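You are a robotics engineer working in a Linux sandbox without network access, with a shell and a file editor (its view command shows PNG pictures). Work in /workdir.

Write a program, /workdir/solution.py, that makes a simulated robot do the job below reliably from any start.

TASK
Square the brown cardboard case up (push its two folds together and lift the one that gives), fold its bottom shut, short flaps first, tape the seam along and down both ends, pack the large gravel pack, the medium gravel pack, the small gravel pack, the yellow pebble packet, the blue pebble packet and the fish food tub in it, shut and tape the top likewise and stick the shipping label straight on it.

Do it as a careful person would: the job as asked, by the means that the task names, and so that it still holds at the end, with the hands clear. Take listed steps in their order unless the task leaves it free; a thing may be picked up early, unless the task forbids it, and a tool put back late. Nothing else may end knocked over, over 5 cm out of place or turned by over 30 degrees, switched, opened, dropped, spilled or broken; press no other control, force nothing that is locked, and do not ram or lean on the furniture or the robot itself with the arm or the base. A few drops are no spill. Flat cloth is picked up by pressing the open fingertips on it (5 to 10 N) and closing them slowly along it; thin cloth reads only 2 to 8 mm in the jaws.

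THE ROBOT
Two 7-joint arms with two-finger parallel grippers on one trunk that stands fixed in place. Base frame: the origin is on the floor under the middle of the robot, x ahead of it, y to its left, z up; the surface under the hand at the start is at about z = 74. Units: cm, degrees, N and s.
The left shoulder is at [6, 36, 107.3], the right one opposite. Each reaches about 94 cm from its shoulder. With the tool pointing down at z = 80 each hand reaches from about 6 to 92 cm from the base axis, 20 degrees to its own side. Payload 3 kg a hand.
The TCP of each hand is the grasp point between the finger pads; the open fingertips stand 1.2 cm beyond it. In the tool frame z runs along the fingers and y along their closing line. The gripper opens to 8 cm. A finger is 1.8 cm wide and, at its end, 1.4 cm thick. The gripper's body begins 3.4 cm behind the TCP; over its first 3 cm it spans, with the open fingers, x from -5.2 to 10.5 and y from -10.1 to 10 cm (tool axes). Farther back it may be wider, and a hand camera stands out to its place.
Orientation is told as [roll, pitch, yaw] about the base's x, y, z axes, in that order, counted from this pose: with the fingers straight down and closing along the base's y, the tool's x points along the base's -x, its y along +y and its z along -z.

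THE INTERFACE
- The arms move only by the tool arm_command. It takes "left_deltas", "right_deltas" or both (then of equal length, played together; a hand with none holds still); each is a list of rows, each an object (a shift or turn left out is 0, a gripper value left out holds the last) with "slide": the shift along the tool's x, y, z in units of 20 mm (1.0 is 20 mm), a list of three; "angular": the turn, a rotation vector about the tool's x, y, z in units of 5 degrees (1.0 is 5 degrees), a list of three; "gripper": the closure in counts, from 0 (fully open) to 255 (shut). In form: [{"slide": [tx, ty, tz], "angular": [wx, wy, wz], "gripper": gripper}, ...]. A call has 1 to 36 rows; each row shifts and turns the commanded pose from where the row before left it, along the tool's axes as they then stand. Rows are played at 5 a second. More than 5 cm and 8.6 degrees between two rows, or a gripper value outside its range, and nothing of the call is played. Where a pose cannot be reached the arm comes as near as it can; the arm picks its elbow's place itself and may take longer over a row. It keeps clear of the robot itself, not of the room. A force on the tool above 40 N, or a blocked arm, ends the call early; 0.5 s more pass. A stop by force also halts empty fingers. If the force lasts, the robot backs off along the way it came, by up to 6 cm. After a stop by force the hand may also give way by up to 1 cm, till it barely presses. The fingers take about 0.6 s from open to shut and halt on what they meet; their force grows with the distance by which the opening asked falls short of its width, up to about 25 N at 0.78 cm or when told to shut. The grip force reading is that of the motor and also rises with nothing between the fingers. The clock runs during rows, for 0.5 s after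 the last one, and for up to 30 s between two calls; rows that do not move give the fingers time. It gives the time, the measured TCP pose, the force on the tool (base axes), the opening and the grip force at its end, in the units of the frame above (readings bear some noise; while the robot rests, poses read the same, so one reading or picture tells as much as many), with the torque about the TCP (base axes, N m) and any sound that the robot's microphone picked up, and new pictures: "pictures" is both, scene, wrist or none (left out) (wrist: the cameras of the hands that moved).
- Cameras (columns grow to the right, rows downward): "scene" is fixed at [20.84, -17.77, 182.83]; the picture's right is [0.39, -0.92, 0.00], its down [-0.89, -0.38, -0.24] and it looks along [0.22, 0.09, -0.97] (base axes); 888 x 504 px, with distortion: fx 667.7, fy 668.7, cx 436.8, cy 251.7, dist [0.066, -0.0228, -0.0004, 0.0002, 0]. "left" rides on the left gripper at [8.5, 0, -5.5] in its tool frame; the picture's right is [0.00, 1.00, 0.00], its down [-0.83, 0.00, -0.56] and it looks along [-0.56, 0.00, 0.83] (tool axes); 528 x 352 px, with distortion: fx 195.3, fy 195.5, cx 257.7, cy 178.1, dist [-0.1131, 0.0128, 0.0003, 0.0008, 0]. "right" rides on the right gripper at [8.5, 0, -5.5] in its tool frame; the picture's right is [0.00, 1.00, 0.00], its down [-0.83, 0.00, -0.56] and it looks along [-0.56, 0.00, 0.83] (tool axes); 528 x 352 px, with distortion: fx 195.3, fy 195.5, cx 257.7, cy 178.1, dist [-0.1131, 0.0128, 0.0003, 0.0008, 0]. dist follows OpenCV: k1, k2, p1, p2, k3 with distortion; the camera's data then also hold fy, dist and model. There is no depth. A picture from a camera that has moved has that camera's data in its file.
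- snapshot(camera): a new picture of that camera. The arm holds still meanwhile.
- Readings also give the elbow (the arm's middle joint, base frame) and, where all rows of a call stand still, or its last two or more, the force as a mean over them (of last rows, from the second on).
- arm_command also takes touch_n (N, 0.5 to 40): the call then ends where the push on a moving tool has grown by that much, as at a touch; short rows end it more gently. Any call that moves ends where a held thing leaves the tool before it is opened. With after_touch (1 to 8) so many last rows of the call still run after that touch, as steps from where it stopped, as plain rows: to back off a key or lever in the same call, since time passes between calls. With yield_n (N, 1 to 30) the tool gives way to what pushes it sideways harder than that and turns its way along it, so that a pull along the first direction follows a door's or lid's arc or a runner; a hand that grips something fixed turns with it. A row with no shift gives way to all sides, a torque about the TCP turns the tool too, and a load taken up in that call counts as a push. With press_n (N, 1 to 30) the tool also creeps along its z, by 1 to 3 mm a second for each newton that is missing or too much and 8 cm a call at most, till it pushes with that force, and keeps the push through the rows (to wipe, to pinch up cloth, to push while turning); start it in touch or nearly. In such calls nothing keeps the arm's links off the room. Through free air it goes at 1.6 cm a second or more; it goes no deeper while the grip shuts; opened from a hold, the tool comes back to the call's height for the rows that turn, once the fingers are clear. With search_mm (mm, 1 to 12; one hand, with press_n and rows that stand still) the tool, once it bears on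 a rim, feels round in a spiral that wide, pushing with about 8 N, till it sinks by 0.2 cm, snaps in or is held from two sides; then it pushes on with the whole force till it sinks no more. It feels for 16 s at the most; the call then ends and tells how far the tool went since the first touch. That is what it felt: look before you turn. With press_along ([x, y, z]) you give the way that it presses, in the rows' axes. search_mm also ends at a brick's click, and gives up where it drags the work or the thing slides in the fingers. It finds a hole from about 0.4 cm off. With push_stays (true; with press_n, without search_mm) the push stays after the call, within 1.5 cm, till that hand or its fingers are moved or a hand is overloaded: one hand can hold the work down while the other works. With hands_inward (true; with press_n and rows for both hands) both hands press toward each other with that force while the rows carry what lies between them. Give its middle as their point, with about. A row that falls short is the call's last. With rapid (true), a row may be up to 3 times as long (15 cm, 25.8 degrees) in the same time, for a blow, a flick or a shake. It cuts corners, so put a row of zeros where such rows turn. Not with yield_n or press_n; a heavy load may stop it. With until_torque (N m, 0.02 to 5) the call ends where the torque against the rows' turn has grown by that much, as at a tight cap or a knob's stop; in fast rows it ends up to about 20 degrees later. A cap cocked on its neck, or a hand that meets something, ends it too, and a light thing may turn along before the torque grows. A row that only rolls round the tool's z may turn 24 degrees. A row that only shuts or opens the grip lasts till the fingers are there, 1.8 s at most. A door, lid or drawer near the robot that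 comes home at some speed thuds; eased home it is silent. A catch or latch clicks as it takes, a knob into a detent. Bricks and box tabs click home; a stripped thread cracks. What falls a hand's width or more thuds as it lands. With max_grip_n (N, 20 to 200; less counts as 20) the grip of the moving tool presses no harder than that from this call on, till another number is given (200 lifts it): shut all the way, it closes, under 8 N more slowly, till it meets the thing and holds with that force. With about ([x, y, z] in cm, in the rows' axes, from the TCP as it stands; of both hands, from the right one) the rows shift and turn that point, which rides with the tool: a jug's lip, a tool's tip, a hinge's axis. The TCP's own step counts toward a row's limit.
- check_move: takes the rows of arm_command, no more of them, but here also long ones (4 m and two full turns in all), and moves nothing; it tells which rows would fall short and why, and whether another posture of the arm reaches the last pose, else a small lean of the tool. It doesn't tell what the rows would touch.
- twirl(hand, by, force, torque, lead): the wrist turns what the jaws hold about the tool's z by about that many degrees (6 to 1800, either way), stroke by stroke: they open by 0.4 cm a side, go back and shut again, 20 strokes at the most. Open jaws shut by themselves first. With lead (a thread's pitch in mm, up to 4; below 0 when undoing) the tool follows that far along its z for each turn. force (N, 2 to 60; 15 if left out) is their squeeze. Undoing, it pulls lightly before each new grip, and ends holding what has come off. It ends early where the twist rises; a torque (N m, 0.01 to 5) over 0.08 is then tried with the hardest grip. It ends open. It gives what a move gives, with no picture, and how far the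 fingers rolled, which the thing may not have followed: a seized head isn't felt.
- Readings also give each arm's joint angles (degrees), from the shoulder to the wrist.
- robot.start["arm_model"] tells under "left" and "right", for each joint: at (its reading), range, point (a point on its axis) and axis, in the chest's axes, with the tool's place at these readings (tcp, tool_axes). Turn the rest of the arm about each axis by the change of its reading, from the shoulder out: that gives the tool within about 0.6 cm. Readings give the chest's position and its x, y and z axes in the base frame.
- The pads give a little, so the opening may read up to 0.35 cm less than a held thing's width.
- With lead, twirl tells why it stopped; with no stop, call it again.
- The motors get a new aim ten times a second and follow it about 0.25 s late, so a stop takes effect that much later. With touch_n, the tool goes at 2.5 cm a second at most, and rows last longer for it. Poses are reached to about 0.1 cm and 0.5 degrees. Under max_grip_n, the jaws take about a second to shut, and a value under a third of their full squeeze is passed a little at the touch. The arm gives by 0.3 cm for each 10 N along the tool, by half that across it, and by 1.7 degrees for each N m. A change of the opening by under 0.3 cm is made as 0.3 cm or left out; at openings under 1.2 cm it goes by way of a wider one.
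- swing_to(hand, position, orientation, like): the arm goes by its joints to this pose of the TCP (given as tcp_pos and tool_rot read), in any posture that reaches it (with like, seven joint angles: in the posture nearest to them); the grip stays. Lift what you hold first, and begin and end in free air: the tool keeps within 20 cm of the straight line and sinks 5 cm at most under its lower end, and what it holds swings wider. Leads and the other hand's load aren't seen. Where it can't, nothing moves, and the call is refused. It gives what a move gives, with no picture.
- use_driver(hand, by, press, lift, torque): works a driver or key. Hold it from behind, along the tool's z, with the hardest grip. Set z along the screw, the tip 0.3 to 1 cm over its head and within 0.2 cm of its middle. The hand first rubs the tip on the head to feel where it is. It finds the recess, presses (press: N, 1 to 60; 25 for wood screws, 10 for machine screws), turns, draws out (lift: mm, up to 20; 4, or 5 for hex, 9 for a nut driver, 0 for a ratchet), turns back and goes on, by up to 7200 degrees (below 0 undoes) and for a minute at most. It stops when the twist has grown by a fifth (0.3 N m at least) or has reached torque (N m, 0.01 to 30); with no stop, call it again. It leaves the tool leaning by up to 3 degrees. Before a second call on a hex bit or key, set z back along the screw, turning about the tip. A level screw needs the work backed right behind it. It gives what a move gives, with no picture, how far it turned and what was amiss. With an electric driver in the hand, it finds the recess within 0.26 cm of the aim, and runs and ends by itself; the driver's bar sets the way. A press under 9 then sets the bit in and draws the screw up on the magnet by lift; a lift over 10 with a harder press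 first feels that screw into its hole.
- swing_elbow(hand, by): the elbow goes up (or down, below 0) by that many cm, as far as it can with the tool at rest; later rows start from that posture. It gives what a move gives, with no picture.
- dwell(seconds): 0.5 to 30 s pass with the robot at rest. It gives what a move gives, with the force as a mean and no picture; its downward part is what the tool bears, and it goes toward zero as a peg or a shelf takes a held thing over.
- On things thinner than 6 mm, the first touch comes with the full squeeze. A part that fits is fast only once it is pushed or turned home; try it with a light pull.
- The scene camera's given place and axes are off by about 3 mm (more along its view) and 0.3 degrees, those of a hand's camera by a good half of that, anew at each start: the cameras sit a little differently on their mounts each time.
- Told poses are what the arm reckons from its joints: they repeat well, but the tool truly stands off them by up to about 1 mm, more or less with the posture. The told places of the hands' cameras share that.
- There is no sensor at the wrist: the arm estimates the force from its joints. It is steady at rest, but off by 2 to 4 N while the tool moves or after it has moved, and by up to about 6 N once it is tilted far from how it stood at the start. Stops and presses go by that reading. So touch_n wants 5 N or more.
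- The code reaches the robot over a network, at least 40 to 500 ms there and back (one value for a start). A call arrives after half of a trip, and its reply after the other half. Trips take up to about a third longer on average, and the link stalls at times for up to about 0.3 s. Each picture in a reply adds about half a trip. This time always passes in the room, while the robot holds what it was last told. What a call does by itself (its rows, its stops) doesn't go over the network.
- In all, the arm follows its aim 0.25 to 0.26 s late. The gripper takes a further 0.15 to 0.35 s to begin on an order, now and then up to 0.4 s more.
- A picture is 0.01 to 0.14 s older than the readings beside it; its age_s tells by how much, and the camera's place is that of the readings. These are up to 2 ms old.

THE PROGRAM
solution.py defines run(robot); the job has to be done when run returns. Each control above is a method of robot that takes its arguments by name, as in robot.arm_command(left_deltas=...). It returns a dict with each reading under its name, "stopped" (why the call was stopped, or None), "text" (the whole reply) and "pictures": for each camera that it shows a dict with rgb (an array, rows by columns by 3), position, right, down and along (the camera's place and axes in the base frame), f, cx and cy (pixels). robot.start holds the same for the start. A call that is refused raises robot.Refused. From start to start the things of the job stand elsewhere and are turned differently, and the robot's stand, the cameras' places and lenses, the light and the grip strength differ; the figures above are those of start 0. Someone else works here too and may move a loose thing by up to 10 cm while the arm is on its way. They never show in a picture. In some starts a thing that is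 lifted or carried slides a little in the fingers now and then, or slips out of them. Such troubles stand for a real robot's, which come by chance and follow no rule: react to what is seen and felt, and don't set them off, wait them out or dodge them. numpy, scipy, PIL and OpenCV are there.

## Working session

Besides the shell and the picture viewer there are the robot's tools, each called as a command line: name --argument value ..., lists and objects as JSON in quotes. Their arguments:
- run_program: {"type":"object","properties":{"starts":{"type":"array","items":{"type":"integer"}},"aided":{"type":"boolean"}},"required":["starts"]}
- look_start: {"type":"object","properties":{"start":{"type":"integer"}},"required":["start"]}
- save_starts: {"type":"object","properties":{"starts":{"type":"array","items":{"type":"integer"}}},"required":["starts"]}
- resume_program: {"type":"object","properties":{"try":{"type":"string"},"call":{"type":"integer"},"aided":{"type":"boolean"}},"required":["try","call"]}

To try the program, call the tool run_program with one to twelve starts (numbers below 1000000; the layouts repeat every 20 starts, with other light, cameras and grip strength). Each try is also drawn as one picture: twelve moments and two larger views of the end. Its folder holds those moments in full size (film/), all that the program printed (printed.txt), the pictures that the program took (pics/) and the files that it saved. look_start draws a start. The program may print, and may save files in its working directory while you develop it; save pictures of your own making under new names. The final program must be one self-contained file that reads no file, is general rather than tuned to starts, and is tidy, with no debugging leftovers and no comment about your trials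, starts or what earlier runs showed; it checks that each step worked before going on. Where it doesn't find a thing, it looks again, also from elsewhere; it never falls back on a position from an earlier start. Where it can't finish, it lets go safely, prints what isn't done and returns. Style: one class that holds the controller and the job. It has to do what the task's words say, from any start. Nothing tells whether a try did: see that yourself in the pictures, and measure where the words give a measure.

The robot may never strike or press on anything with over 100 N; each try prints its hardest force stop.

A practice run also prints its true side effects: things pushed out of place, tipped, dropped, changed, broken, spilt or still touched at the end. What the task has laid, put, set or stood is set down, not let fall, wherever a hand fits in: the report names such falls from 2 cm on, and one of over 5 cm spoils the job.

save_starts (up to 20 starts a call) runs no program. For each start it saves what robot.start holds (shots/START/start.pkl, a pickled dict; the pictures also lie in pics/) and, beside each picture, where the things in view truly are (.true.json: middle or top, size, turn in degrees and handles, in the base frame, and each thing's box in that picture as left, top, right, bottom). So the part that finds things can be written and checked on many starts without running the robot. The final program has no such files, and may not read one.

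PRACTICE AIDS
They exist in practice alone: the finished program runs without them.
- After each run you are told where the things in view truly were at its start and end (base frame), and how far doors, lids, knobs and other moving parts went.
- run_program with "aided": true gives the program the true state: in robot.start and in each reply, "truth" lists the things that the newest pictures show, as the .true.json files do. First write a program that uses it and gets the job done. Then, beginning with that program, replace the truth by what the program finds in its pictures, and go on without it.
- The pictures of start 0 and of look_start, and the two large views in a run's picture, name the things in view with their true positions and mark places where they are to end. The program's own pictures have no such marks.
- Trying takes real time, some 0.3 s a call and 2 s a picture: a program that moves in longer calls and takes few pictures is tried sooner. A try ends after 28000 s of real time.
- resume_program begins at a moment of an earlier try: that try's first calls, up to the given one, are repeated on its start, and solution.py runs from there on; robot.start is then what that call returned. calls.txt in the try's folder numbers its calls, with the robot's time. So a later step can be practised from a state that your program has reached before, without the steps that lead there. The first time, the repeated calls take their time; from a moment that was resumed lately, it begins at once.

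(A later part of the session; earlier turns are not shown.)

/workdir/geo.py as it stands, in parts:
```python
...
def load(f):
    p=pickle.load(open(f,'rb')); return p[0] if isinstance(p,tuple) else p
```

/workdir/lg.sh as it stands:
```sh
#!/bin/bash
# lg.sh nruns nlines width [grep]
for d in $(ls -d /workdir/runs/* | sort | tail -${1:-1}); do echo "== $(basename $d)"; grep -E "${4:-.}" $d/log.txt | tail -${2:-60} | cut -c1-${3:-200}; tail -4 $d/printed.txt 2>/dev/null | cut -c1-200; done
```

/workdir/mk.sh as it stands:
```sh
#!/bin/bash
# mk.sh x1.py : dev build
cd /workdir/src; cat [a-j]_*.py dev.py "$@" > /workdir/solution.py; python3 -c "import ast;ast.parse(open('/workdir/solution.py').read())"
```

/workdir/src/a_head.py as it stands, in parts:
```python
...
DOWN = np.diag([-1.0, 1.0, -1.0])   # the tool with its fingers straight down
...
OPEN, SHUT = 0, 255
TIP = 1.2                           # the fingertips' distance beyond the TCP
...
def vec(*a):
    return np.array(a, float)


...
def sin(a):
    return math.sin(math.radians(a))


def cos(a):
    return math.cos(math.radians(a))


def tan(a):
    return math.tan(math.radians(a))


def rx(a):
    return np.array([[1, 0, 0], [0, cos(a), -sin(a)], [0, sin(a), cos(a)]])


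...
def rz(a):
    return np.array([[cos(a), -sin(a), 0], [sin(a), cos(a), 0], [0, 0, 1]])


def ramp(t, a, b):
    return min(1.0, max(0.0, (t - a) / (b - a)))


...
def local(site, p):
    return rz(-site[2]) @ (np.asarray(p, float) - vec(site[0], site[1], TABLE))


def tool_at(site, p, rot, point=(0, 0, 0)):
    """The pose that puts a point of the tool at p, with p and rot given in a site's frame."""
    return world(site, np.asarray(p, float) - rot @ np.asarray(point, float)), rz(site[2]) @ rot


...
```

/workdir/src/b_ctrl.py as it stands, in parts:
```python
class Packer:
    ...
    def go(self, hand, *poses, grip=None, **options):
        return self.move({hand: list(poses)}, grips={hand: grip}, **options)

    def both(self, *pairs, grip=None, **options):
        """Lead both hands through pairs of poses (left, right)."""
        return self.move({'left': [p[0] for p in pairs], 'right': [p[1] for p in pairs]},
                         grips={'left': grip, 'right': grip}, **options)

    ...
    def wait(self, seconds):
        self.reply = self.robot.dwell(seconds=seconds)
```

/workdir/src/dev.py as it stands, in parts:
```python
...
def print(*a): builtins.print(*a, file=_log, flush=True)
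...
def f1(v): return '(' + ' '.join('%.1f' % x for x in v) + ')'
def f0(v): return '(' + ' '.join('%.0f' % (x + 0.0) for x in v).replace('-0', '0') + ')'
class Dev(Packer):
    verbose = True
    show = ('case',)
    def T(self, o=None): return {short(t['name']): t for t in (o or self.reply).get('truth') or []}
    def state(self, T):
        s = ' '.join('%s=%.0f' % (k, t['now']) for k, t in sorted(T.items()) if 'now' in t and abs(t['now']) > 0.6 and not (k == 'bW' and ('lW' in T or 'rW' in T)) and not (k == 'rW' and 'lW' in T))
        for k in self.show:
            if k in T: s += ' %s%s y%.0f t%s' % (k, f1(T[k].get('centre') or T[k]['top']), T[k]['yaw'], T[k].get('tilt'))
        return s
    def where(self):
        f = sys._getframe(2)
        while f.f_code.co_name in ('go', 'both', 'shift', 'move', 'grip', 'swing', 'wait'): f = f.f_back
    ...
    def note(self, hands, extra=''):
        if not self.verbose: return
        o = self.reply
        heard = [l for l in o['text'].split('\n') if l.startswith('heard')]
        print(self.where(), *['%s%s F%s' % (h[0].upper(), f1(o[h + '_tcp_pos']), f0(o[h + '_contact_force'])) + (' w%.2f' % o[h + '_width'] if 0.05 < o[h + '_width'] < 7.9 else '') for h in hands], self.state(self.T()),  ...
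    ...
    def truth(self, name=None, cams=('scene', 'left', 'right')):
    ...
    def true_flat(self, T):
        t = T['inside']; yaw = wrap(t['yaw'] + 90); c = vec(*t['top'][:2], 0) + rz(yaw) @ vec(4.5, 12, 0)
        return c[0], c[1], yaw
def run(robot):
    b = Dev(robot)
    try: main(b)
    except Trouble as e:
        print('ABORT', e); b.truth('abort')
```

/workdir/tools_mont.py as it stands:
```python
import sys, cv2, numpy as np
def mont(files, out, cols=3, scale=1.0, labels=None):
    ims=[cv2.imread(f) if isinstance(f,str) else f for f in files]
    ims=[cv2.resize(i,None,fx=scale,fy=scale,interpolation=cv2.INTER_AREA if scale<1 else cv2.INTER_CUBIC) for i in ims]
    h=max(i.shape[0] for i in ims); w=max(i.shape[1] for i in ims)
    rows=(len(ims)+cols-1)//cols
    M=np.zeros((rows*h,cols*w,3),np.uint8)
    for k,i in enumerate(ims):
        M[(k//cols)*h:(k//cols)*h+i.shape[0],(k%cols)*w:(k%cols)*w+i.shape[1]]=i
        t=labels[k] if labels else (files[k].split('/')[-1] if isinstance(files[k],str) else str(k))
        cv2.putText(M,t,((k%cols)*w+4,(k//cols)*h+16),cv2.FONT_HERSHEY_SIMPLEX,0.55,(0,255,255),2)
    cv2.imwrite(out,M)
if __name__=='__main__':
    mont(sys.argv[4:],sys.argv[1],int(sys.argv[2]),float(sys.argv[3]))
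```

run_program --starts '[0,2,6,12]' --aided true

```text
start 0: the program crashed; ended at 54 s after 20 calls; force stops 0; side effects: none; picture: runs/045_start0/film.png
truly, at the start (base frame, cm): large gravel pack middle [37.7, 2.0, 76.3], turned -92.0 degrees; brown cardboard case inside top [44.5, -20.0, 82.3], turned -90.0 degrees; medium gravel pack middle [46.0, 2.0, 76.0], turned -89.0 degrees; small gravel pack middle [54.3, 2.0, 75.8], turned -86.0 degrees; yellow pebble packet middle [37.7, 12.7, 75.7], turned -88.0 degrees; blue pebble packet middle [46.0, 12.7, 75.7], turned -93.0 degrees; fish food tub middle [54.3, 12.7, 76.3], turned -90.0 degrees; shipping label middle [66.5, -55.0, 81.5], turned -90.0 degrees; brown cardboard case back wall middle [49.0, -36.0, 75.0], turned to 178.0 degrees (shut 90.0, open 0.0); brown cardboard case back bottom flap middle [40.0, -36.0, 75.0], turned to 0.0 degrees (shut 90.0, open 0.0); brown cardboard case back top flap middle [58.0, -36.0, 75.0], turned to 0.0 degrees (shut 90.0, open 0.0); order tray middle [46.0, 6.5, 74.6], turned -90.0 degrees; brown cardboard case front bottom flap middle [40.0, -20.0, 74.1], turned to 0.0 degrees (shut 90.0, open 0.0); brown cardboard case front top flap middle [58.0, -20.0, 74.1], turned to 0.0 degrees (shut 90.0, open 0.0); brown cardboard case left bottom flap middle [40.3, -16.0, 74.8], turned to 0.0 degrees (shut 90.0, open 0.0); brown cardboard case left wall middle [49.0, -16.0, 74.8], turned to 2.0 degrees (shut 90.0, open 0.0)
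truly, at the end (base frame, cm): brown cardboard case middle [49.1, -32.6, 74.1], turned -90.0 degrees; large gravel pack middle [37.7, 2.0, 76.3], turned -92.0 degrees; brown cardboard case inside top [44.6, -32.6, 82.3], turned -90.0 degrees; medium gravel pack middle [46.0, 2.0, 76.0], turned -89.0 degrees; small gravel pack middle [54.3, 2.0, 75.8], turned -86.0 degrees; yellow pebble packet middle [37.7, 12.7, 75.7], turned -88.0 degrees; blue pebble packet middle [46.0, 12.7, 75.7], turned -93.0 degrees; fish food tub middle [54.3, 12.7, 76.3], turned -90.0 degrees; shipping label middle [66.5, -55.0, 81.5], turned -90.0 degrees; brown cardboard case back wall middle [49.1, -32.3, 90.5], turned to 88.9 degrees (shut 90.0, open 0.0); brown cardboard case right wall middle [49.1, -44.6, 82.3], turned to 91.1 degrees (shut 90.0, open 0.0); brown cardboard case back bottom flap middle [40.1, -32.3, 90.5], turned to 0.0 degrees (shut 90.0, open 0.0); brown cardboard case back top flap middle [58.1, -32.3, 90.5], turned to 0.0 degrees (shut 90.0, open 0.0); brown cardboard case right bottom flap middle [40.4, -44.6, 82.3], turned to -0.0 degrees (shut 90.0, open 0.0); brown cardboard case right top flap middle [57.8, -44.6, 82.3], turned to -0.0 degrees (shut 90.0, open 0.0); brown cardboard case left wall middle [49.1, -20.3, 82.3], turned to 91.1 degrees (shut 90.0, open 0.0)
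truly, parts that move: brown cardboard case back wall turns from 90 (shut) to 0 (open) degrees: 178 at the start, 46.1 to 178 on the way, 88.9 at the end; brown cardboard case back bottom flap turns from 90 (shut) to 0 (open) degrees: 0 at the start, 0 to 0 on the way, 0 at the end; brown cardboard case back top flap turns from 90 (shut) to 0 (open) degrees: 0 at the start, 0 to 0 on the way, 0 at the end; brown cardboard case front bottom flap turns from 90 (shut) to 0 (open) degrees: 0 at the start, 0 to 0.2 on the way, 0.2 at the end; brown cardboard case front top flap turns from 90 (shut) to 0 (open) degrees: 0 at the start, 0 to 0.2 on the way, 0.1 at the end; brown cardboard case left bottom flap turns from 90 (shut) to 0 (open) degrees: 0 at the start, 0 to 0 on the way, -0 at the end; brown cardboard case left wall turns from 90 (shut) to 0 (open) degrees: 2 at the start, 2 to 133.9 on the way, 91.1 at the end; brown cardboard case left top flap turns from 90 (shut) to 0 (open) degrees: 0 at the start, 0 to 0 on the way, -0 at the end
Traceback (most recent call last):
  File "solution.py", line 279, in run
    try: main(b)
         ~~~~^^^
  File "solution.py", line 285, in main
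    b.truth('s1', ('scene', 'right'))
    ~~~~~~~^^^^^^^^^^^^^^^^^^^^^^^^^^
  File "solution.py", line 272, in truth
    print('  truth', name, 't=%.0f' % o['clock'], self.state(T))
                                      ~^^^^^^^^^
KeyError: 'clock'

start 2: the program crashed; ended at 20 s after 11 calls; force stops 1, the hardest at 40 N; side effects: order box right is still touched; order box back is still touched; order box left is still touched; picture: runs/045_start2/film.png
truly, at the start (base frame, cm): brown cardboard case middle [45.2, -9.9, 74.1], turned -75.0 degrees; large gravel pack middle [57.7, 32.0, 76.3], turned 89.0 degrees; brown cardboard case inside top [40.9, -11.1, 82.3], turned -75.0 degrees; medium gravel pack middle [49.4, 31.9, 76.0], turned 92.0 degrees; small gravel pack middle [41.1, 31.7, 75.8], turned 95.0 degrees; yellow pebble packet middle [58.0, 21.3, 75.7], turned 93.0 degrees; blue pebble packet middle [49.7, 21.2, 75.7], turned 88.0 degrees; fish food tub middle [41.4, 21.0, 76.3], turned 91.0 degrees; shipping label middle [71.5, -45.0, 81.5], turned -90.0 degrees; order tray middle [49.5, 27.4, 74.6], turned 91.0 degrees; brown cardboard case back top flap middle [58.1, -23.0, 75.0], turned to 0.0 degrees (shut 90.0, open 0.0); brown cardboard case left top flap middle [52.5, -3.8, 74.8], turned to 0.0 degrees (shut 90.0, open 0.0); brown cardboard case right top flap middle [58.8, -27.0, 74.4], turned to -0.0 degrees (shut 90.0, open 0.0); brown cardboard case front top flap middle [53.9, -7.6, 74.1], turned to 0.0 degrees (shut 90.0, open 0.0); brown cardboard case left wall middle [44.1, -6.1, 74.8], turned to 2.0 degrees (shut 90.0, open 0.0); brown cardboard case back wall middle [49.4, -25.4, 75.0], turned to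 178.0 degrees (shut 90.0, open 0.0)
truly, at the end (base frame, cm): brown cardboard case middle [48.0, -20.2, 74.5], turned -75.0 degrees; large gravel pack middle [57.7, 32.0, 76.3], turned 89.0 degrees; yellow pebble packet middle [58.0, 21.3, 75.7], turned 93.0 degrees; fish food tub middle [41.4, 21.0, 76.3], turned 91.0 degrees; shipping label middle [71.5, -45.0, 81.5], turned -90.0 degrees; brown cardboard case left wall middle [45.4, -10.8, 82.7], turned to 73.4 degrees (shut 90.0, open 0.0); brown cardboard case back wall middle [49.2, -25.0, 90.0], turned to 106.6 degrees (shut 90.0, open 0.0); brown cardboard case right wall middle [51.8, -34.3, 81.9], turned to 73.4 degrees (shut 90.0, open 0.0); brown cardboard case left top flap middle [53.8, -8.5, 82.7], turned to -0.0 degrees (shut 90.0, open 0.0); brown cardboard case left bottom flap middle [37.0, -13.2, 82.6], turned to -0.0 degrees (shut 90.0, open 0.0); brown cardboard case right bottom flap middle [43.4, -36.6, 81.8], turned to -0.0 degrees (shut 90.0, open 0.0); brown cardboard case right top flap middle [60.2, -32.0, 81.9], turned to -0.0 degrees (shut 90.0, open 0.0); brown cardboard case back bottom flap middle [40.5, -27.4, 90.0], turned to 0.0 degrees (shut 90.0, open 0.0); brown cardboard case back top flap middle [57.9, -22.6, 90.1], turned to 0.0 degrees (shut 90.0, open 0.0); brown cardboard case front top flap middle [56.7, -17.8, 74.6], turned to 0.0 degrees (shut 90.0, open 0.0); brown cardboard case front bottom flap middle [39.3, -22.6, 74.5], turned to 0.2 degrees (shut 90.0, open 0.0)
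truly, parts that move: brown cardboard case back top flap turns from 90 (shut) to 0 (open) degrees: 0 at the start, 0 to 0 on the way, 0 at the end; brown cardboard case left top flap turns from 90 (shut) to 0 (open) degrees: 0 at the start, 0 to 0 on the way, -0 at the end; brown cardboard case right top flap turns from 90 (shut) to 0 (open) degrees: -0 at the start, -0 to -0 on the way, -0 at the end; brown cardboard case front top flap turns from 90 (shut) to 0 (open) degrees: 0 at the start, 0 to 0 on the way, 0 at the end; brown cardboard case left wall turns from 90 (shut) to 0 (open) degrees: 2 at the start, 2 to 73.5 on the way, 73.4 at the end; brown cardboard case back wall turns from 90 (shut) to 0 (open) degrees: 178 at the start, 106.5 to 178 on the way, 106.6 at the end; brown cardboard case right wall turns from 90 (shut) to 0 (open) degrees: 2 at the start, 2 to 73.5 on the way, 73.4 at the end; brown cardboard case right bottom flap turns from 90 (shut) to 0 (open) degrees: -0 at the start, -0 to -0 on the way, -0 at the end
Traceback (most recent call last):
  File "solution.py", line 279, in run
    try: main(b)
         ~~~~^^^
  File "solution.py", line 284, in main
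    b.square_up(fold, 13)
    ~~~~~~~~~~~^^^^^^^^^^
  File "solution.py", line 218, in square_up
    self.both(*[(follower(t), lifter(t)) for t in angles], step=0.7)
    ~~~~~~~~~^^^^^^^^^^^^^^^^^^^^^^^^^^^^^^^^^^^^^^^^^^^^^^^^^^^^^^^
  File "solution.py", line 162, in both
    return self.move({'left': [p[0] for p in pairs], 'right': [p[1] for p in pairs]},
           ~~~~~~~~~^^^^^^^^^^^^^^^^^^^^^^^^^^^^^^^^^^^^^^^^^^^^^^^^^^^^^^^^^^^^^^^^^
  File "solution.py", line 256, in move
    try: r = super().move(ways, *a, **k)
             ~~~~~~~~~~~~^^^^^^^^^^^^^^^
  File "solution.py", line 147, in move
    raise Trouble(why.split(';')[0])
<run_path>.Trouble: stopped in row 7 (left hand): the force on the tool passed its limit at 40 N (the readings are from after the stop)

During handling of the above exception, another exception occurred:

Traceback (most recent call last):
  File "solution.py", line 281, in run
    print('ABORT', e); b.truth('abort')
                       ~~~~~~~^^^^^^^^^
  File "solution.py", line 272, in truth
    print('  truth', name, 't=%.0f' % o['clock'], self.state(T))
                                      ~^^^^^^^^^
KeyError: 'clock'

start 6: the program crashed; ended at 16 s after 9 calls; force stops 0; side effects: order box right is still touched; order box back is still touched; order box left is still touched; picture: runs/045_start6/film.png
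truly, at the start (base frame, cm): brown cardboard case middle [64.0, -10.0, 74.1], turned -90.0 degrees; large gravel pack middle [63.3, 14.9, 76.3], turned 2.0 degrees; brown cardboard case inside top [59.5, -10.0, 82.3], turned -90.0 degrees; medium gravel pack middle [62.7, 23.2, 76.0], turned 5.0 degrees; small gravel pack middle [62.0, 31.4, 75.8], turned 8.0 degrees; yellow pebble packet middle [52.6, 14.1, 75.7], turned 6.0 degrees; blue pebble packet middle [52.0, 22.3, 75.7], turned 1.0 degrees; fish food tub middle [51.4, 30.6, 76.3], turned 4.0 degrees; shipping label middle [81.5, -45.0, 81.5], turned -90.0 degrees; brown cardboard case back bottom flap middle [55.0, -26.0, 75.0], turned to 0.0 degrees (shut 90.0, open 0.0); brown cardboard case back wall middle [64.0, -26.0, 75.0], turned to 178.0 degrees (shut 90.0, open 0.0); brown cardboard case front bottom flap middle [55.0, -10.0, 74.1], turned to 0.0 degrees (shut 90.0, open 0.0); order tray middle [58.2, 22.8, 74.6], turned 4.0 degrees; brown cardboard case back top flap middle [73.1, -26.0, 75.0], turned to 0.0 degrees (shut 90.0, open 0.0); brown cardboard case left bottom flap middle [55.3, -6.0, 74.8], turned to 0.0 degrees (shut 90.0, open 0.0); brown cardboard case left wall middle [64.0, -6.0, 74.8], turned to 2.0 degrees (shut 90.0, open 0.0)
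truly, at the end (base frame, cm): brown cardboard case middle [64.3, -11.5, 76.8], turned -90.0 degrees; large gravel pack middle [63.3, 14.9, 76.3], turned 2.0 degrees; brown cardboard case inside top [59.8, -9.7, 84.8], turned -90.0 degrees; medium gravel pack middle [62.7, 23.2, 76.0], turned 5.0 degrees; small gravel pack middle [62.0, 31.4, 75.8], turned 8.0 degrees; shipping label middle [81.5, -45.0, 81.5], turned -90.0 degrees; brown cardboard case left wall middle [64.3, -7.5, 76.5], turned to 2.2 degrees (shut 90.0, open 0.0); brown cardboard case back wall middle [64.2, -26.9, 81.3], turned to 177.9 degrees (shut 90.0, open 0.0); brown cardboard case left top flap middle [73.0, -7.5, 76.5], turned to 0.0 degrees (shut 90.0, open 0.0); brown cardboard case left bottom flap middle [55.6, -7.4, 76.5], turned to 0.0 degrees (shut 90.0, open 0.0); brown cardboard case back bottom flap middle [55.1, -26.9, 81.3], turned to 0.0 degrees (shut 90.0, open 0.0); brown cardboard case back top flap middle [73.2, -27.0, 81.3], turned to 0.0 degrees (shut 90.0, open 0.0); brown cardboard case front top flap middle [73.3, -11.6, 76.8], turned to 0.0 degrees (shut 90.0, open 0.0); brown cardboard case front bottom flap middle [55.2, -11.5, 76.8], turned to 0.0 degrees (shut 90.0, open 0.0); order tray middle [58.2, 22.8, 74.6], turned 4.0 degrees; blue tape gun middle [64.0, -57.0, 76.9], turned 10.0 degrees
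truly, parts that move: brown cardboard case back bottom flap turns from 90 (shut) to 0 (open) degrees: 0 at the start, 0 to 0 on the way, 0 at the end; brown cardboard case back wall turns from 90 (shut) to 0 (open) degrees: 178 at the start, 177.9 to 178 on the way, 177.9 at the end; brown cardboard case front bottom flap turns from 90 (shut) to 0 (open) degrees: 0 at the start, 0 to 0 on the way, 0 at the end; brown cardboard case back top flap turns from 90 (shut) to 0 (open) degrees: 0 at the start, 0 to 0 on the way, 0 at the end; brown cardboard case left bottom flap turns from 90 (shut) to 0 (open) degrees: 0 at the start, 0 to 0 on the way, 0 at the end; brown cardboard case left wall turns from 90 (shut) to 0 (open) degrees: 2 at the start, 2 to 2.2 on the way, 2.2 at the end; brown cardboard case left top flap turns from 90 (shut) to 0 (open) degrees: 0 at the start, 0 to 0 on the way, 0 at the end; brown cardboard case front top flap turns from 90 (shut) to 0 (open) degrees: 0 at the start, 0 to 0 on the way, 0 at the end
Traceback (most recent call last):
  File "solution.py", line 279, in run
    try: main(b)
         ~~~~^^^
  File "solution.py", line 284, in main
    b.square_up(fold, 13)
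    ~~~~~~~~~~~^^^^^^^^^^
  File "solution.py", line 218, in square_up
    self.both(*[(follower(t), lifter(t)) for t in angles], step=0.7)
    ~~~~~~~~~^^^^^^^^^^^^^^^^^^^^^^^^^^^^^^^^^^^^^^^^^^^^^^^^^^^^^^^
  File "solution.py", line 162, in both
    return self.move({'left': [p[0] for p in pairs], 'right': [p[1] for p in pairs]},
           ~~~~~~~~~^^^^^^^^^^^^^^^^^^^^^^^^^^^^^^^^^^^^^^^^^^^^^^^^^^^^^^^^^^^^^^^^^
  File "solution.py", line 256, in move
    try: r = super().move(ways, *a, **k)
             ~~~~~~~~~~~~^^^^^^^^^^^^^^^
  File "solution.py", line 154, in move
    raise Trouble('the %s hand fell short of its aim' % hand)
<run_path>.Trouble: the left hand fell short of its aim

During handling of the above exception, another exception occurred:

Traceback (most recent call last):
  File "solution.py", line 281, in run
    print('ABORT', e); b.truth('abort')
                       ~~~~~~~^^^^^^^^^
  File "solution.py", line 272, in truth
    print('  truth', name, 't=%.0f' % o['clock'], self.state(T))
                                      ~^^^^^^^^^
KeyError: 'clock'

start 12: the program crashed; ended at 8 s after 5 calls; force stops 1, the hardest at 79 N; side effects: none; picture: runs/045_start12/film.png
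truly, at the start (base frame, cm): brown cardboard case middle [41.2, -6.6, 74.1], turned -101.0 degrees; large gravel pack middle [31.0, 15.0, 76.3], turned -92.0 degrees; brown cardboard case inside top [36.8, -5.7, 82.3], turned -101.0 degrees; medium gravel pack middle [39.3, 14.9, 76.0], turned -89.0 degrees; small gravel pack middle [47.6, 14.9, 75.8], turned -86.0 degrees; yellow pebble packet middle [31.1, 25.7, 75.7], turned -88.0 degrees; blue pebble packet middle [39.4, 25.6, 75.7], turned -93.0 degrees; fish food tub middle [47.7, 25.6, 76.3], turned -90.0 degrees; shipping label middle [63.4, -44.9, 81.5], turned -89.0 degrees; brown cardboard case back top flap middle [46.9, -24.0, 75.0], turned to 0.0 degrees (shut 90.0, open 0.0); brown cardboard case right top flap middle [45.8, -27.9, 74.4], turned to -0.0 degrees (shut 90.0, open 0.0); brown cardboard case front top flap middle [50.1, -8.3, 74.1], turned to 0.0 degrees (shut 90.0, open 0.0); brown cardboard case back wall middle [38.1, -22.2, 75.0], turned to 178.0 degrees (shut 90.0, open 0.0); teal t-shirt middle [71.1, 32.9, 77.4], its own corners (two of the hem, then the upper outer ends) [[72.3, 29.7, 75.2], [72.9, 32.3, 74.5], [79.7, 38.8, 74.5], [61.2, 30.2, 74.6]], the middle of its top edge [69.4, 37.3, 74.6], 21% lying open; brown cardboard case left top flap middle [50.5, -4.3, 74.8], turned to 0.0 degrees (shut 90.0, open 0.0); brown cardboard case right wall middle [37.3, -26.2, 74.4], turned to 2.0 degrees (shut 90.0, open 0.0)
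truly, at the end (base frame, cm): brown cardboard case middle [41.2, -6.6, 74.1], turned -101.0 degrees; large gravel pack middle [31.0, 15.0, 76.3], turned -92.0 degrees; medium gravel pack middle [39.3, 14.9, 76.0], turned -89.0 degrees; small gravel pack middle [47.6, 14.9, 75.8], turned -86.0 degrees; blue pebble packet middle [39.4, 25.6, 75.7], turned -93.0 degrees; fish food tub middle [47.7, 25.6, 76.3], turned -90.0 degrees; shipping label middle [63.4, -44.9, 81.5], turned -89.0 degrees; brown cardboard case right wall middle [37.3, -26.2, 74.4], turned to 2.0 degrees (shut 90.0, open 0.0); brown cardboard case back wall middle [38.1, -22.2, 75.0], turned to 178.0 degrees (shut 90.0, open 0.0); brown cardboard case left wall middle [42.0, -2.6, 74.8], turned to 2.0 degrees (shut 90.0, open 0.0); brown cardboard case right top flap middle [45.8, -27.9, 74.4], turned to -0.0 degrees (shut 90.0, open 0.0); brown cardboard case right bottom flap middle [28.7, -24.5, 74.4], turned to -0.0 degrees (shut 90.0, open 0.0); brown cardboard case left bottom flap middle [33.5, -0.9, 74.8], turned to 0.0 degrees (shut 90.0, open 0.0); brown cardboard case left top flap middle [50.5, -4.3, 74.8], turned to 0.0 degrees (shut 90.0, open 0.0); brown cardboard case back top flap middle [46.9, -24.0, 75.0], turned to 0.0 degrees (shut 90.0, open 0.0); brown cardboard case back bottom flap middle [29.2, -20.5, 75.0], turned to 0.0 degrees (shut 90.0, open 0.0)
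truly, parts that move: brown cardboard case back top flap turns from 90 (shut) to 0 (open) degrees: 0 at the start, 0 to 0 on the way, 0 at the end; brown cardboard case right top flap turns from 90 (shut) to 0 (open) degrees: -0 at the start, -0 to -0 on the way, -0 at the end; brown cardboard case front top flap turns from 90 (shut) to 0 (open) degrees: 0 at the start, 0 to 0 on the way, 0 at the end; brown cardboard case back wall turns from 90 (shut) to 0 (open) degrees: 178 at the start, 178 to 178 on the way, 178 at the end; brown cardboard case left top flap turns from 90 (shut) to 0 (open) degrees: 0 at the start, 0 to 0 on the way, 0 at the end; brown cardboard case right wall turns from 90 (shut) to 0 (open) degrees: 2 at the start, 2 to 2 on the way, 2 at the end; brown cardboard case left wall turns from 90 (shut) to 0 (open) degrees: 2 at the start, 2 to 2 on the way, 2 at the end; brown cardboard case right bottom flap turns from 90 (shut) to 0 (open) degrees: -0 at the start, -0 to -0 on the way, -0 at the end
Traceback (most recent call last):
  File "solution.py", line 279, in run
    try: main(b)
         ~~~~^^^
  File "solution.py", line 284, in main
    b.square_up(fold, 13)
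    ~~~~~~~~~~~^^^^^^^^^^
  File "solution.py", line 196, in square_up
    self.both((stop(0.7), vee(-41.2, 0.32, 8)), step=1.5)
    ~~~~~~~~~^^^^^^^^^^^^^^^^^^^^^^^^^^^^^^^^^^^^^^^^^^^^
  File "solution.py", line 162, in both
    return self.move({'left': [p[0] for p in pairs], 'right': [p[1] for p in pairs]},
           ~~~~~~~~~^^^^^^^^^^^^^^^^^^^^^^^^^^^^^^^^^^^^^^^^^^^^^^^^^^^^^^^^^^^^^^^^^
  File "solution.py", line 256, in move
    try: r = super().move(ways, *a, **k)
             ~~~~~~~~~~~~^^^^^^^^^^^^^^^
  File "solution.py", line 147, in move
    raise Trouble(why.split(';')[0])
<run_path>.Trouble: stopped in row 8 (left hand): the force on the tool passed its limit at 79 N (the readings are from after the stop)

During handling of the above exception, another exception occurred:

Traceback (most recent call last):
  File "solution.py", line 281, in run
    print('ABORT', e); b.truth('abort')
                       ~~~~~~~^^^^^^^^^
  File "solution.py", line 272, in truth
    print('  truth', name, 't=%.0f' % o['clock'], self.state(T))
                                      ~^^^^^^^^^
KeyError: 'clock'
```

```bash
cd /workdir; ./lg.sh 4 24 150
```

```text
== 045_start0
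fold (49.0 -8.0 0.0)
square_up:195 L(49.0 -6.4 87.2) F(-1 0 1) R(48.9 -45.4 87.8) F(1 1 1) lW=2 
square_up:196 L(49.0 -6.3 75.4) F(-1 -1 1) R(49.0 -45.3 76.1) F(1 0 1) lW=2 
square_up:197 R(49.0 -43.1 76.0) F(1 -1 0) lW=2 touch
square_up:202 L(49.1 -6.2 75.3) F(-1 11 3) R(49.0 -43.2 76.1) F(2 -12 0) lW=2 
square_up:218 L(49.1 -7.0 75.3) F(-1 17 4) R(49.0 -43.1 81.0) F(2 -13 2) lW=20 
square_up:218 L(49.0 -10.2 75.3) F(-1 3 -2) R(49.0 -43.8 85.0) F(1 -2 1) lW=40 
square_up:218 L(49.0 -14.2 75.4) F(-2 3 -1) R(49.0 -43.9 88.7) F(0 -3 3) lW=61 
square_up:218 L(49.0 -19.1 75.5) F(-3 5 -1) R(49.0 -44.0 90.7) F(1 -1 8) lW=81 
square_up:219 R(49.0 -43.8 90.7) F(-4 -6 24) lW=82 
square_up:220 L(49.1 -1.8 99.2) F(-2 -2 1) lW=79 
square_up:222 R(49.1 -41.7 90.6) F(1 -5 17) lW=86 
square_up:222 R(49.1 -39.0 90.6) F(1 -1 16) lW=97 
square_up:222 R(49.1 -36.6 90.0) F(2 1 10) lW=108 
square_up:222 R(49.1 -34.4 88.8) F(0 2 10) lW=118 
square_up:222 R(49.0 -32.2 86.3) F(0 -1 2) lW=134 
square_up:224 R(49.0 -42.7 91.0) F(0 1 0) lW=91 
square_up:225 R(49.0 -45.7 98.9) F(0 0 0) lW=91 
  File "solution.py", line 272, in truth
    print('  truth', name, 't=%.0f' % o['clock'], self.state(T))
                                      ~^^^^^^^^^
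KeyError: 'clock'
== 045_start12
fold (43.5 5.2 -11.0)
square_up:195 L(43.8 6.7 87.2) F(0 0 -1) R(36.3 -31.6 87.7) F(0 1 0) lW=2 case(41.2 -6.6 74.1) y-101 t0 
square_up:196 L(43.9 6.8 76.4) F(2 0 0) R(36.3 -31.6 76.9) F(-1 -1 0) lW=2 case(41.2 -6.6 74.1) y-101 t0 TROUBLE stopped in row 8 (left hand): the for
    q (25 26 10 139 -16 16 -52) (17 14 3 161 82 6 -51) []
ABORT stopped in row 8 (left hand): the force on the tool passed its limit at 79 N (the readings are from after the stop)
  File "solution.py", line 272, in truth
    print('  truth', name, 't=%.0f' % o['clock'], self.state(T))
                                      ~^^^^^^^^^
KeyError: 'clock'
== 045_start2
fold (42.1 1.7 15.0)
square_up:195 L(41.7 3.2 87.2) F(0 0 -1) R(51.8 -34.5 87.8) F(0 1 0) lW=2 case(45.2 -9.9 74.1) y-75 t0 
square_up:196 L(41.7 3.2 75.4) F(-1 0 1) R(51.9 -34.5 76.1) F(0 0 0) lW=2 case(45.2 -9.9 74.1) y-75 t0 
square_up:197 R(51.3 -32.3 76.0) F(0 1 0) lW=2 case(45.0 -9.0 74.1) y-75 t0 touch
square_up:202 L(41.7 3.3 75.3) F(-3 13 3) R(51.2 -32.4 76.2) F(3 -11 0) lW=2 case(45.1 -9.1 74.2) y-75 t0 
square_up:218 L(42.0 2.6 75.3) F(-6 17 5) R(51.2 -32.3 81.2) F(4 -14 4) lW=21 case(45.3 -9.9 74.1) y-75 t0 
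square_up:218 L(42.7 -0.5 75.2) F(0 5 -2) R(51.4 -33.0 85.0) F(0 -3 0) lW=39 case(46.1 -13.1 74.2) y-75 t0 
square_up:218 L(43.7 -4.4 75.4) F(-1 4 -1) R(51.4 -33.0 88.7) F(0 -2 2) lW=61 case(47.2 -17.2 74.4) y-75 t1 
square_up:218 L(44.5 -7.2 75.5) F(0 2 0) R(51.4 -33.0 90.1) F(0 -1 0) lW=74 case(48.0 -20.2 74.5) y-75 t2 TROUBLE stopped in row 7 (left hand): the fo
    q (22 41 20 129 -16 -9 -23) (-3 3 4 142 23 41 -33) []
ABORT stopped in row 7 (left hand): the force on the tool passed its limit at 40 N (the readings are from after the stop)
  File "solution.py", line 272, in truth
    print('  truth', name, 't=%.0f' % o['clock'], self.state(T))
                                      ~^^^^^^^^^
KeyError: 'clock'
== 045_start6
fold (64.0 2.0 0.0)
square_up:195 L(64.0 3.7 87.1) F(0 0 0) R(64.1 -35.4 87.7) F(0 -1 1) lW=2 case(64.0 -10.0 74.1) y-90 t0 
square_up:196 L(64.0 3.6 75.4) F(0 -1 0) R(64.1 -35.4 76.1) F(1 0 -1) lW=2 case(64.0 -10.0 74.1) y-90 t0 
square_up:197 R(64.0 -33.0 76.0) F(0 -2 1) lW=2 case(64.1 -8.9 74.1) y-90 t0 touch
square_up:202 L(64.1 3.8 75.4) F(-2 9 3) R(64.0 -33.1 76.1) F(2 -9 0) lW=2 case(64.1 -9.0 74.2) y-90 t0 
square_up:218 L(64.2 3.3 75.3) F(-1 19 3) R(64.1 -33.2 81.0) F(1 -17 1) lW=2 case(64.2 -9.4 75.6) y-90 t7 
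square_up:218 L(64.3 1.0 75.3) F(0 25 3) R(64.2 -35.0 85.3) F(2 -24 5) lW=2 case(64.3 -11.5 76.8) y-90 t13 TROUBLE the left hand fell short of its aim
    q (19 51 14 92 -16 39 -50) (-7 25 6 120 19 37 -17) []
ABORT the left hand fell short of its aim
  File "solution.py", line 272, in truth
    print('  truth', name, 't=%.0f' % o['clock'], self.state(T))
                                      ~^^^^^^^^^
KeyError: 'clock'
```

```bash
cd /workdir; ls runs/045_start2 runs/045_start2/film; tail -4 runs/045_start2/calls.txt | cut -c1-400; cat show.py
```

```text
runs/045_start2:
abort.png
abort_left.pkl
abort_right.pkl
abort_scene.pkl
calls.txt
film
film.png
log.txt
pics
printed.txt
solution.py

runs/045_start2/film:
00_0s.png
01_0s.png
02_5s.png
03_5s.png
04_12s.png
05_12s.png
06_19s.png
07_19s.png
08_19s.png
09_19s.png
10_20s.png
11_20s.png
8 18.8 s arm_command
9 19.0 s snapshot
10 19.4 s snapshot
11 19.8 s snapshot
import sys,glob,os
from tools_mont import *
# usage: show.py pattern[,pattern] cols scale [run]
runs=sorted(glob.glob('runs/*'),key=lambda r:int(os.path.basename(r).split('_')[0]))
run=sys.argv[4] if len(sys.argv)>4 else runs[-1]
f=[]
for p in sys.argv[1].split(','): f+=sorted(glob.glob(run+'/'+p+'.png'))
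print(run,len(f))
mont(f,'tmp/a.png',int(sys.argv[2]),float(sys.argv[3]))
```

View /workdir/runs/045_start2/abort.png

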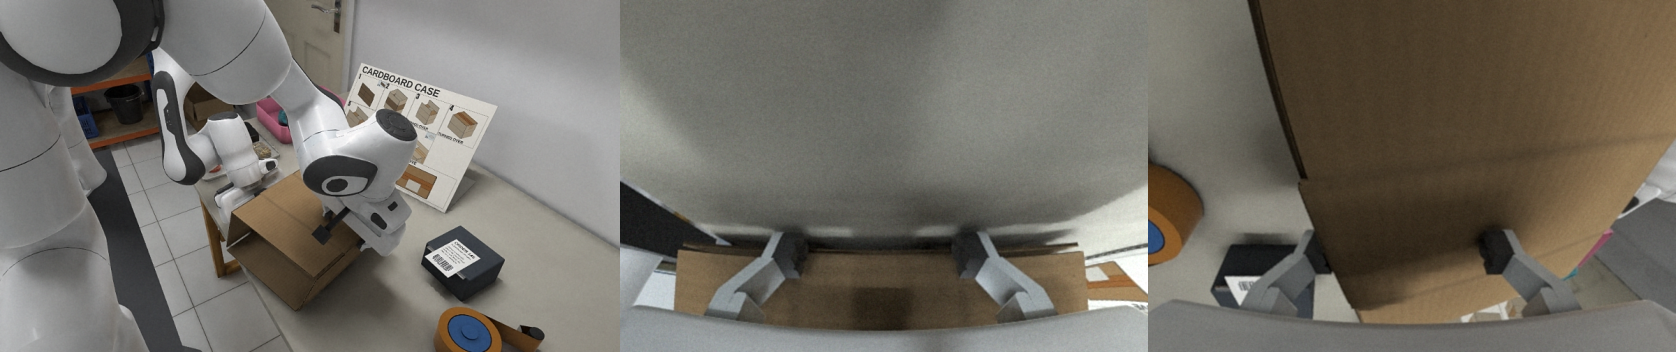

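```bash
cd /workdir; cat > tmp/cams.py <<'E'
import pickle,numpy as np,sys
from scipy.spatial.transform import Rotation as Rot
np.set_printoptions(precision=2,suppress=True,linewidth=200)
for n in range(20):
    d=pickle.load(open(f'shots/{n}/start.pkl','rb')); out=[]
    for h in ('left','right'):
        R=Rot.from_euler('xyz',d[h+'_tool_rot'],degrees=True).as_matrix()@np.diag([-1.,1,-1]); p=d['pictures'][h]
        out+=[R.T@(np.array(p['position'])-d[h+'_tcp_pos']),R.T@p['along'],round(p['f']),p['rgb'].shape[:2]]
    s=d['pictures']['scene']
    print(n,*out[:6],'|',np.round(s['position']),round(s['f']),s['rgb'].shape[:2],np.round(d['left_tcp_pos']),np.round(d['right_tcp_pos']))
E
python3 tmp/cams.py
```

```text
0 [ 8.55  0.02 -5.45] [-0.56 -0.    0.83] 195 (352, 528) [ 8.46  0.05 -5.5 ] [-0.56 -0.    0.83] | [ 21. -18. 183.] 668 (504, 888) [ 41.   4. 108.] [ 48. -38. 107.]
1 [ 8.55  0.   -5.41] [-0.56 -0.    0.83] 195 (352, 528) [ 8.53  0.08 -5.49] [-0.56 -0.    0.83] | [ 11. -88. 138.] 643 (504, 888) [ 47.  24. 100.] [ 62. -28. 108.]
2 [ 8.46  0.02 -5.42] [-0.56  0.    0.83] 195 (352, 528) [ 8.46 -0.04 -5.51] [-0.56 -0.    0.83] | [ 16. -76. 146.] 552 (504, 888) [49. 23. 98.] [ 65. -17. 108.]
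3 [ 8.5  -0.06 -5.42] [-0.56  0.    0.83] 195 (352, 528) [ 8.61  0.   -5.48] [-0.56  0.    0.83] | [ 26. -20. 185.] 668 (504, 888) [ 41.   6. 106.] [ 58. -38. 105.]
4 [ 8.54  0.02 -5.42] [-0.56 -0.    0.83] 195 (352, 528) [ 8.45  0.06 -5.51] [-0.56  0.    0.83] | [ 19. -13. 217.] 668 (504, 888) [ 53.  19. 107.] [ 56. -30. 101.]
5 [ 8.54 -0.03 -5.46] [-0.56  0.    0.83] 195 (352, 528) [ 8.56  0.08 -5.51] [-0.56  0.    0.83] | [  7.  -1. 210.] 668 (504, 888) [ 51.  14. 102.] [ 60. -26. 104.]
6 [ 8.55 -0.02 -5.42] [-0.56 -0.    0.83] 195 (352, 528) [ 8.5   0.06 -5.51] [-0.56  0.    0.83] | [ 29.   5. 183.] 551 (504, 888) [ 54.  27. 102.] [ 57. -23.  99.]
7 [ 8.52  0.04 -5.41] [-0.56 -0.    0.83] 195 (352, 528) [ 8.47 -0.01 -5.51] [-0.56 -0.    0.83] | [ 47.  95. 174.] 668 (504, 888) [55. 22. 99.] [ 47. -26. 102.]
8 [ 8.48 -0.03 -5.41] [-0.56  0.    0.83] 195 (352, 528) [ 8.56 -0.04 -5.51] [-0.56  0.    0.83] | [ 37.  -3. 188.] 668 (504, 888) [59. 33. 98.] [ 58. -24. 107.]
9 [ 8.55 -0.03 -5.45] [-0.56 -0.    0.83] 195 (352, 528) [ 8.55  0.01 -5.5 ] [-0.56 -0.    0.83] | [ 29. -17. 181.] 668 (504, 888) [ 53.  19. 101.] [ 58. -30. 100.]
10 [ 8.53  0.05 -5.4 ] [-0.56 -0.    0.83] 195 (352, 528) [ 8.44 -0.02 -5.48] [-0.56  0.    0.83] | [  9.  -4. 217.] 668 (504, 888) [ 59.  30. 100.] [ 45. -25. 101.]
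11 [ 8.5   0.01 -5.42] [-0.56  0.    0.83] 195 (352, 528) [ 8.43  0.03 -5.52] [-0.56 -0.    0.83] | [ 14. -75. 156.] 668 (504, 888) [53. 30. 99.] [ 54. -14. 106.]
12 [ 8.45  0.03 -5.46] [-0.56 -0.    0.83] 195 (352, 528) [ 8.5  -0.08 -5.5 ] [-0.56  0.    0.83] | [ -1. -77. 145.] 668 (504, 888) [ 56.  29. 104.] [ 54. -21. 101.]
13 [ 8.57  0.02 -5.46] [-0.56 -0.    0.83] 195 (352, 528) [ 8.44  0.08 -5.5 ] [-0.56  0.    0.83] | [ 17.   9. 180.] 480 (504, 888) [ 55.  31. 107.] [ 54. -20. 105.]
14 [ 8.53 -0.04 -5.45] [-0.56 -0.    0.83] 195 (352, 528) [ 8.57 -0.01 -5.49] [-0.56 -0.    0.83] | [ -2. -71. 152.] 668 (504, 888) [ 50.  18. 108.] [ 62. -19. 100.]
15 [ 8.55 -0.04 -5.44] [-0.56 -0.    0.83] 195 (352, 528) [ 8.54  0.04 -5.5 ] [-0.56 -0.    0.83] | [ 17.   5. 176.] 434 (504, 888) [ 68.   4. 100.] [ 41. -31. 101.]
16 [ 8.45 -0.04 -5.42] [-0.56 -0.    0.83] 195 (352, 528) [ 8.57 -0.06 -5.54] [-0.56 -0.    0.83] | [ 23.   3. 182.] 502 (504, 888) [ 60.  26. 103.] [ 60. -23. 104.]
17 [ 8.48 -0.02 -5.45] [-0.56  0.    0.83] 195 (352, 528) [ 8.54 -0.05 -5.5 ] [-0.56 -0.    0.83] | [  6.  11. 177.] 540 (504, 888) [64. 23. 99.] [ 57. -25. 107.]
18 [ 8.52  0.02 -5.45] [-0.56 -0.    0.83] 195 (352, 528) [ 8.42 -0.07 -5.49] [-0.56 -0.    0.83] | [  2. -79. 146.] 668 (504, 888) [49. 24. 99.] [ 50. -19. 109.]
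19 [ 8.49  0.04 -5.45] [-0.56 -0.    0.83] 195 (352, 528) [ 8.44  0.01 -5.51] [-0.56 -0.    0.83] | [ 22. -85. 146.] 626 (504, 888) [ 61.  32. 105.] [ 58. -32. 104.]
```

```bash
cd /workdir/src; python3 - <<'E'
s=open('dev.py').read()
s=s.replace("'t=%.0f' % o['clock']","'t=%.0f' % self.reply['clock']").replace("'%s=%.0f' % (k, t['now'])","self.fmt % (k, t['now'])").replace("    verbose = True\n","    verbose = True\n    fmt = '%s=%.0f'\n")
s=s[:s.index('def run(robot)')]+'''def run(robot):
    b = Dev(robot)
    try: main(b)
    except Trouble as e:
        print('ABORT', e); b.truth('abort')
    except Exception:
        import traceback; print(traceback.format_exc()[-900:])
'''
open('dev.py','w').write(s)
E
cat > x1.py <<'E'
def main(b):
    self=b; T = b.T(); fold = b.true_flat(T); print('fold', f1(fold)); slide=13; b.fmt='%s=%.1f'
    def vee(y, z, lean): return tool_at(fold, (0, y, z), rx(lean) @ DOWN, (0, -4, TIP))
    def stop(y, lean=0.0, z=0.15): return tool_at(fold, (0, y, z + 1.8 * sin(max(0,lean))), rx(-lean) @ rz(-90) @ DOWN, (-0.9, 0, TIP))
    self.both((stop(0.7, z=12), vee(-41.2, 12, 8)), grip=OPEN)
    self.both((stop(0.7), vee(-41.2, 0.32, 8)), step=1.5)
    self.go('right', vee(-36.5, 0.32, 8), touch_n=8, step=0.3)
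    left = 0.1
    right = local(fold, self.aim['right'][0] + self.aim['right'][1] @ vec(0, -4, TIP))[1] + 0.4
    preload = right - (left - 40); print(preload)
    self.both((stop(left), vee(right, 0.32, 8)), step=0.3)
    if fold[0]>60:
        self.go('right',vee(right,3,8),step=0.5)
        for k in range(1,6):
            self.both((stop(left-0.2*k),vee(right+0.1*k,3,8)),step=0.1)
            b.wait(2); b.note(('left','right'))
            if b.T()['lW']['now']>5: break
        b.truth('a')
        self.go('right',vee(right+0.1*k,5,8),step=0.5)
        self.go('right',vee(right+0.1*k,7,8),step=0.5)
        return
    def foot(t): return left - slide * min(1.0, (1 - cos(t)) / (1 - cos(80)))
    def follower(t): return stop(foot(t), 30 * ramp(t, 38, 78))
    def lifter(t, press=0.0):
        lean = 8 + 7 * ramp(t, 15, 40)
        depth = 0.55 + (8 * sin(lean) - 0.8) * ramp(t, 10, 40)
        y = foot(t) - 24 - 16 * cos(t) + preload * (1 - ramp(t, 20, 40)) - 0.15 * ramp(t, 60, 80)
        y += depth * (tan(lean) if t < 90 - lean else cos(t) / sin(t))
        return vee(y, 0.3 + 16 * sin(t) - depth - press, lean)
    for angles in ((4, 6, 8),(10,),(12,),(14,),(17,),(20,), (25, 30, 35, 40), (45, 50, 55, 60), (65,), (68,),(71,),(73,), (75,), (77,),(80,)):
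        self.both(*[(follower(t), lifter(t)) for t in angles], step=0.7); print('   ',f0(b.reply['left_joint angles']),b.reply['left_torque'],f1(b.reply['left_tool_rot']))
    b.truth('a')
E
cd ..; ./mk.sh x1.py
```

```text
(no output)
```

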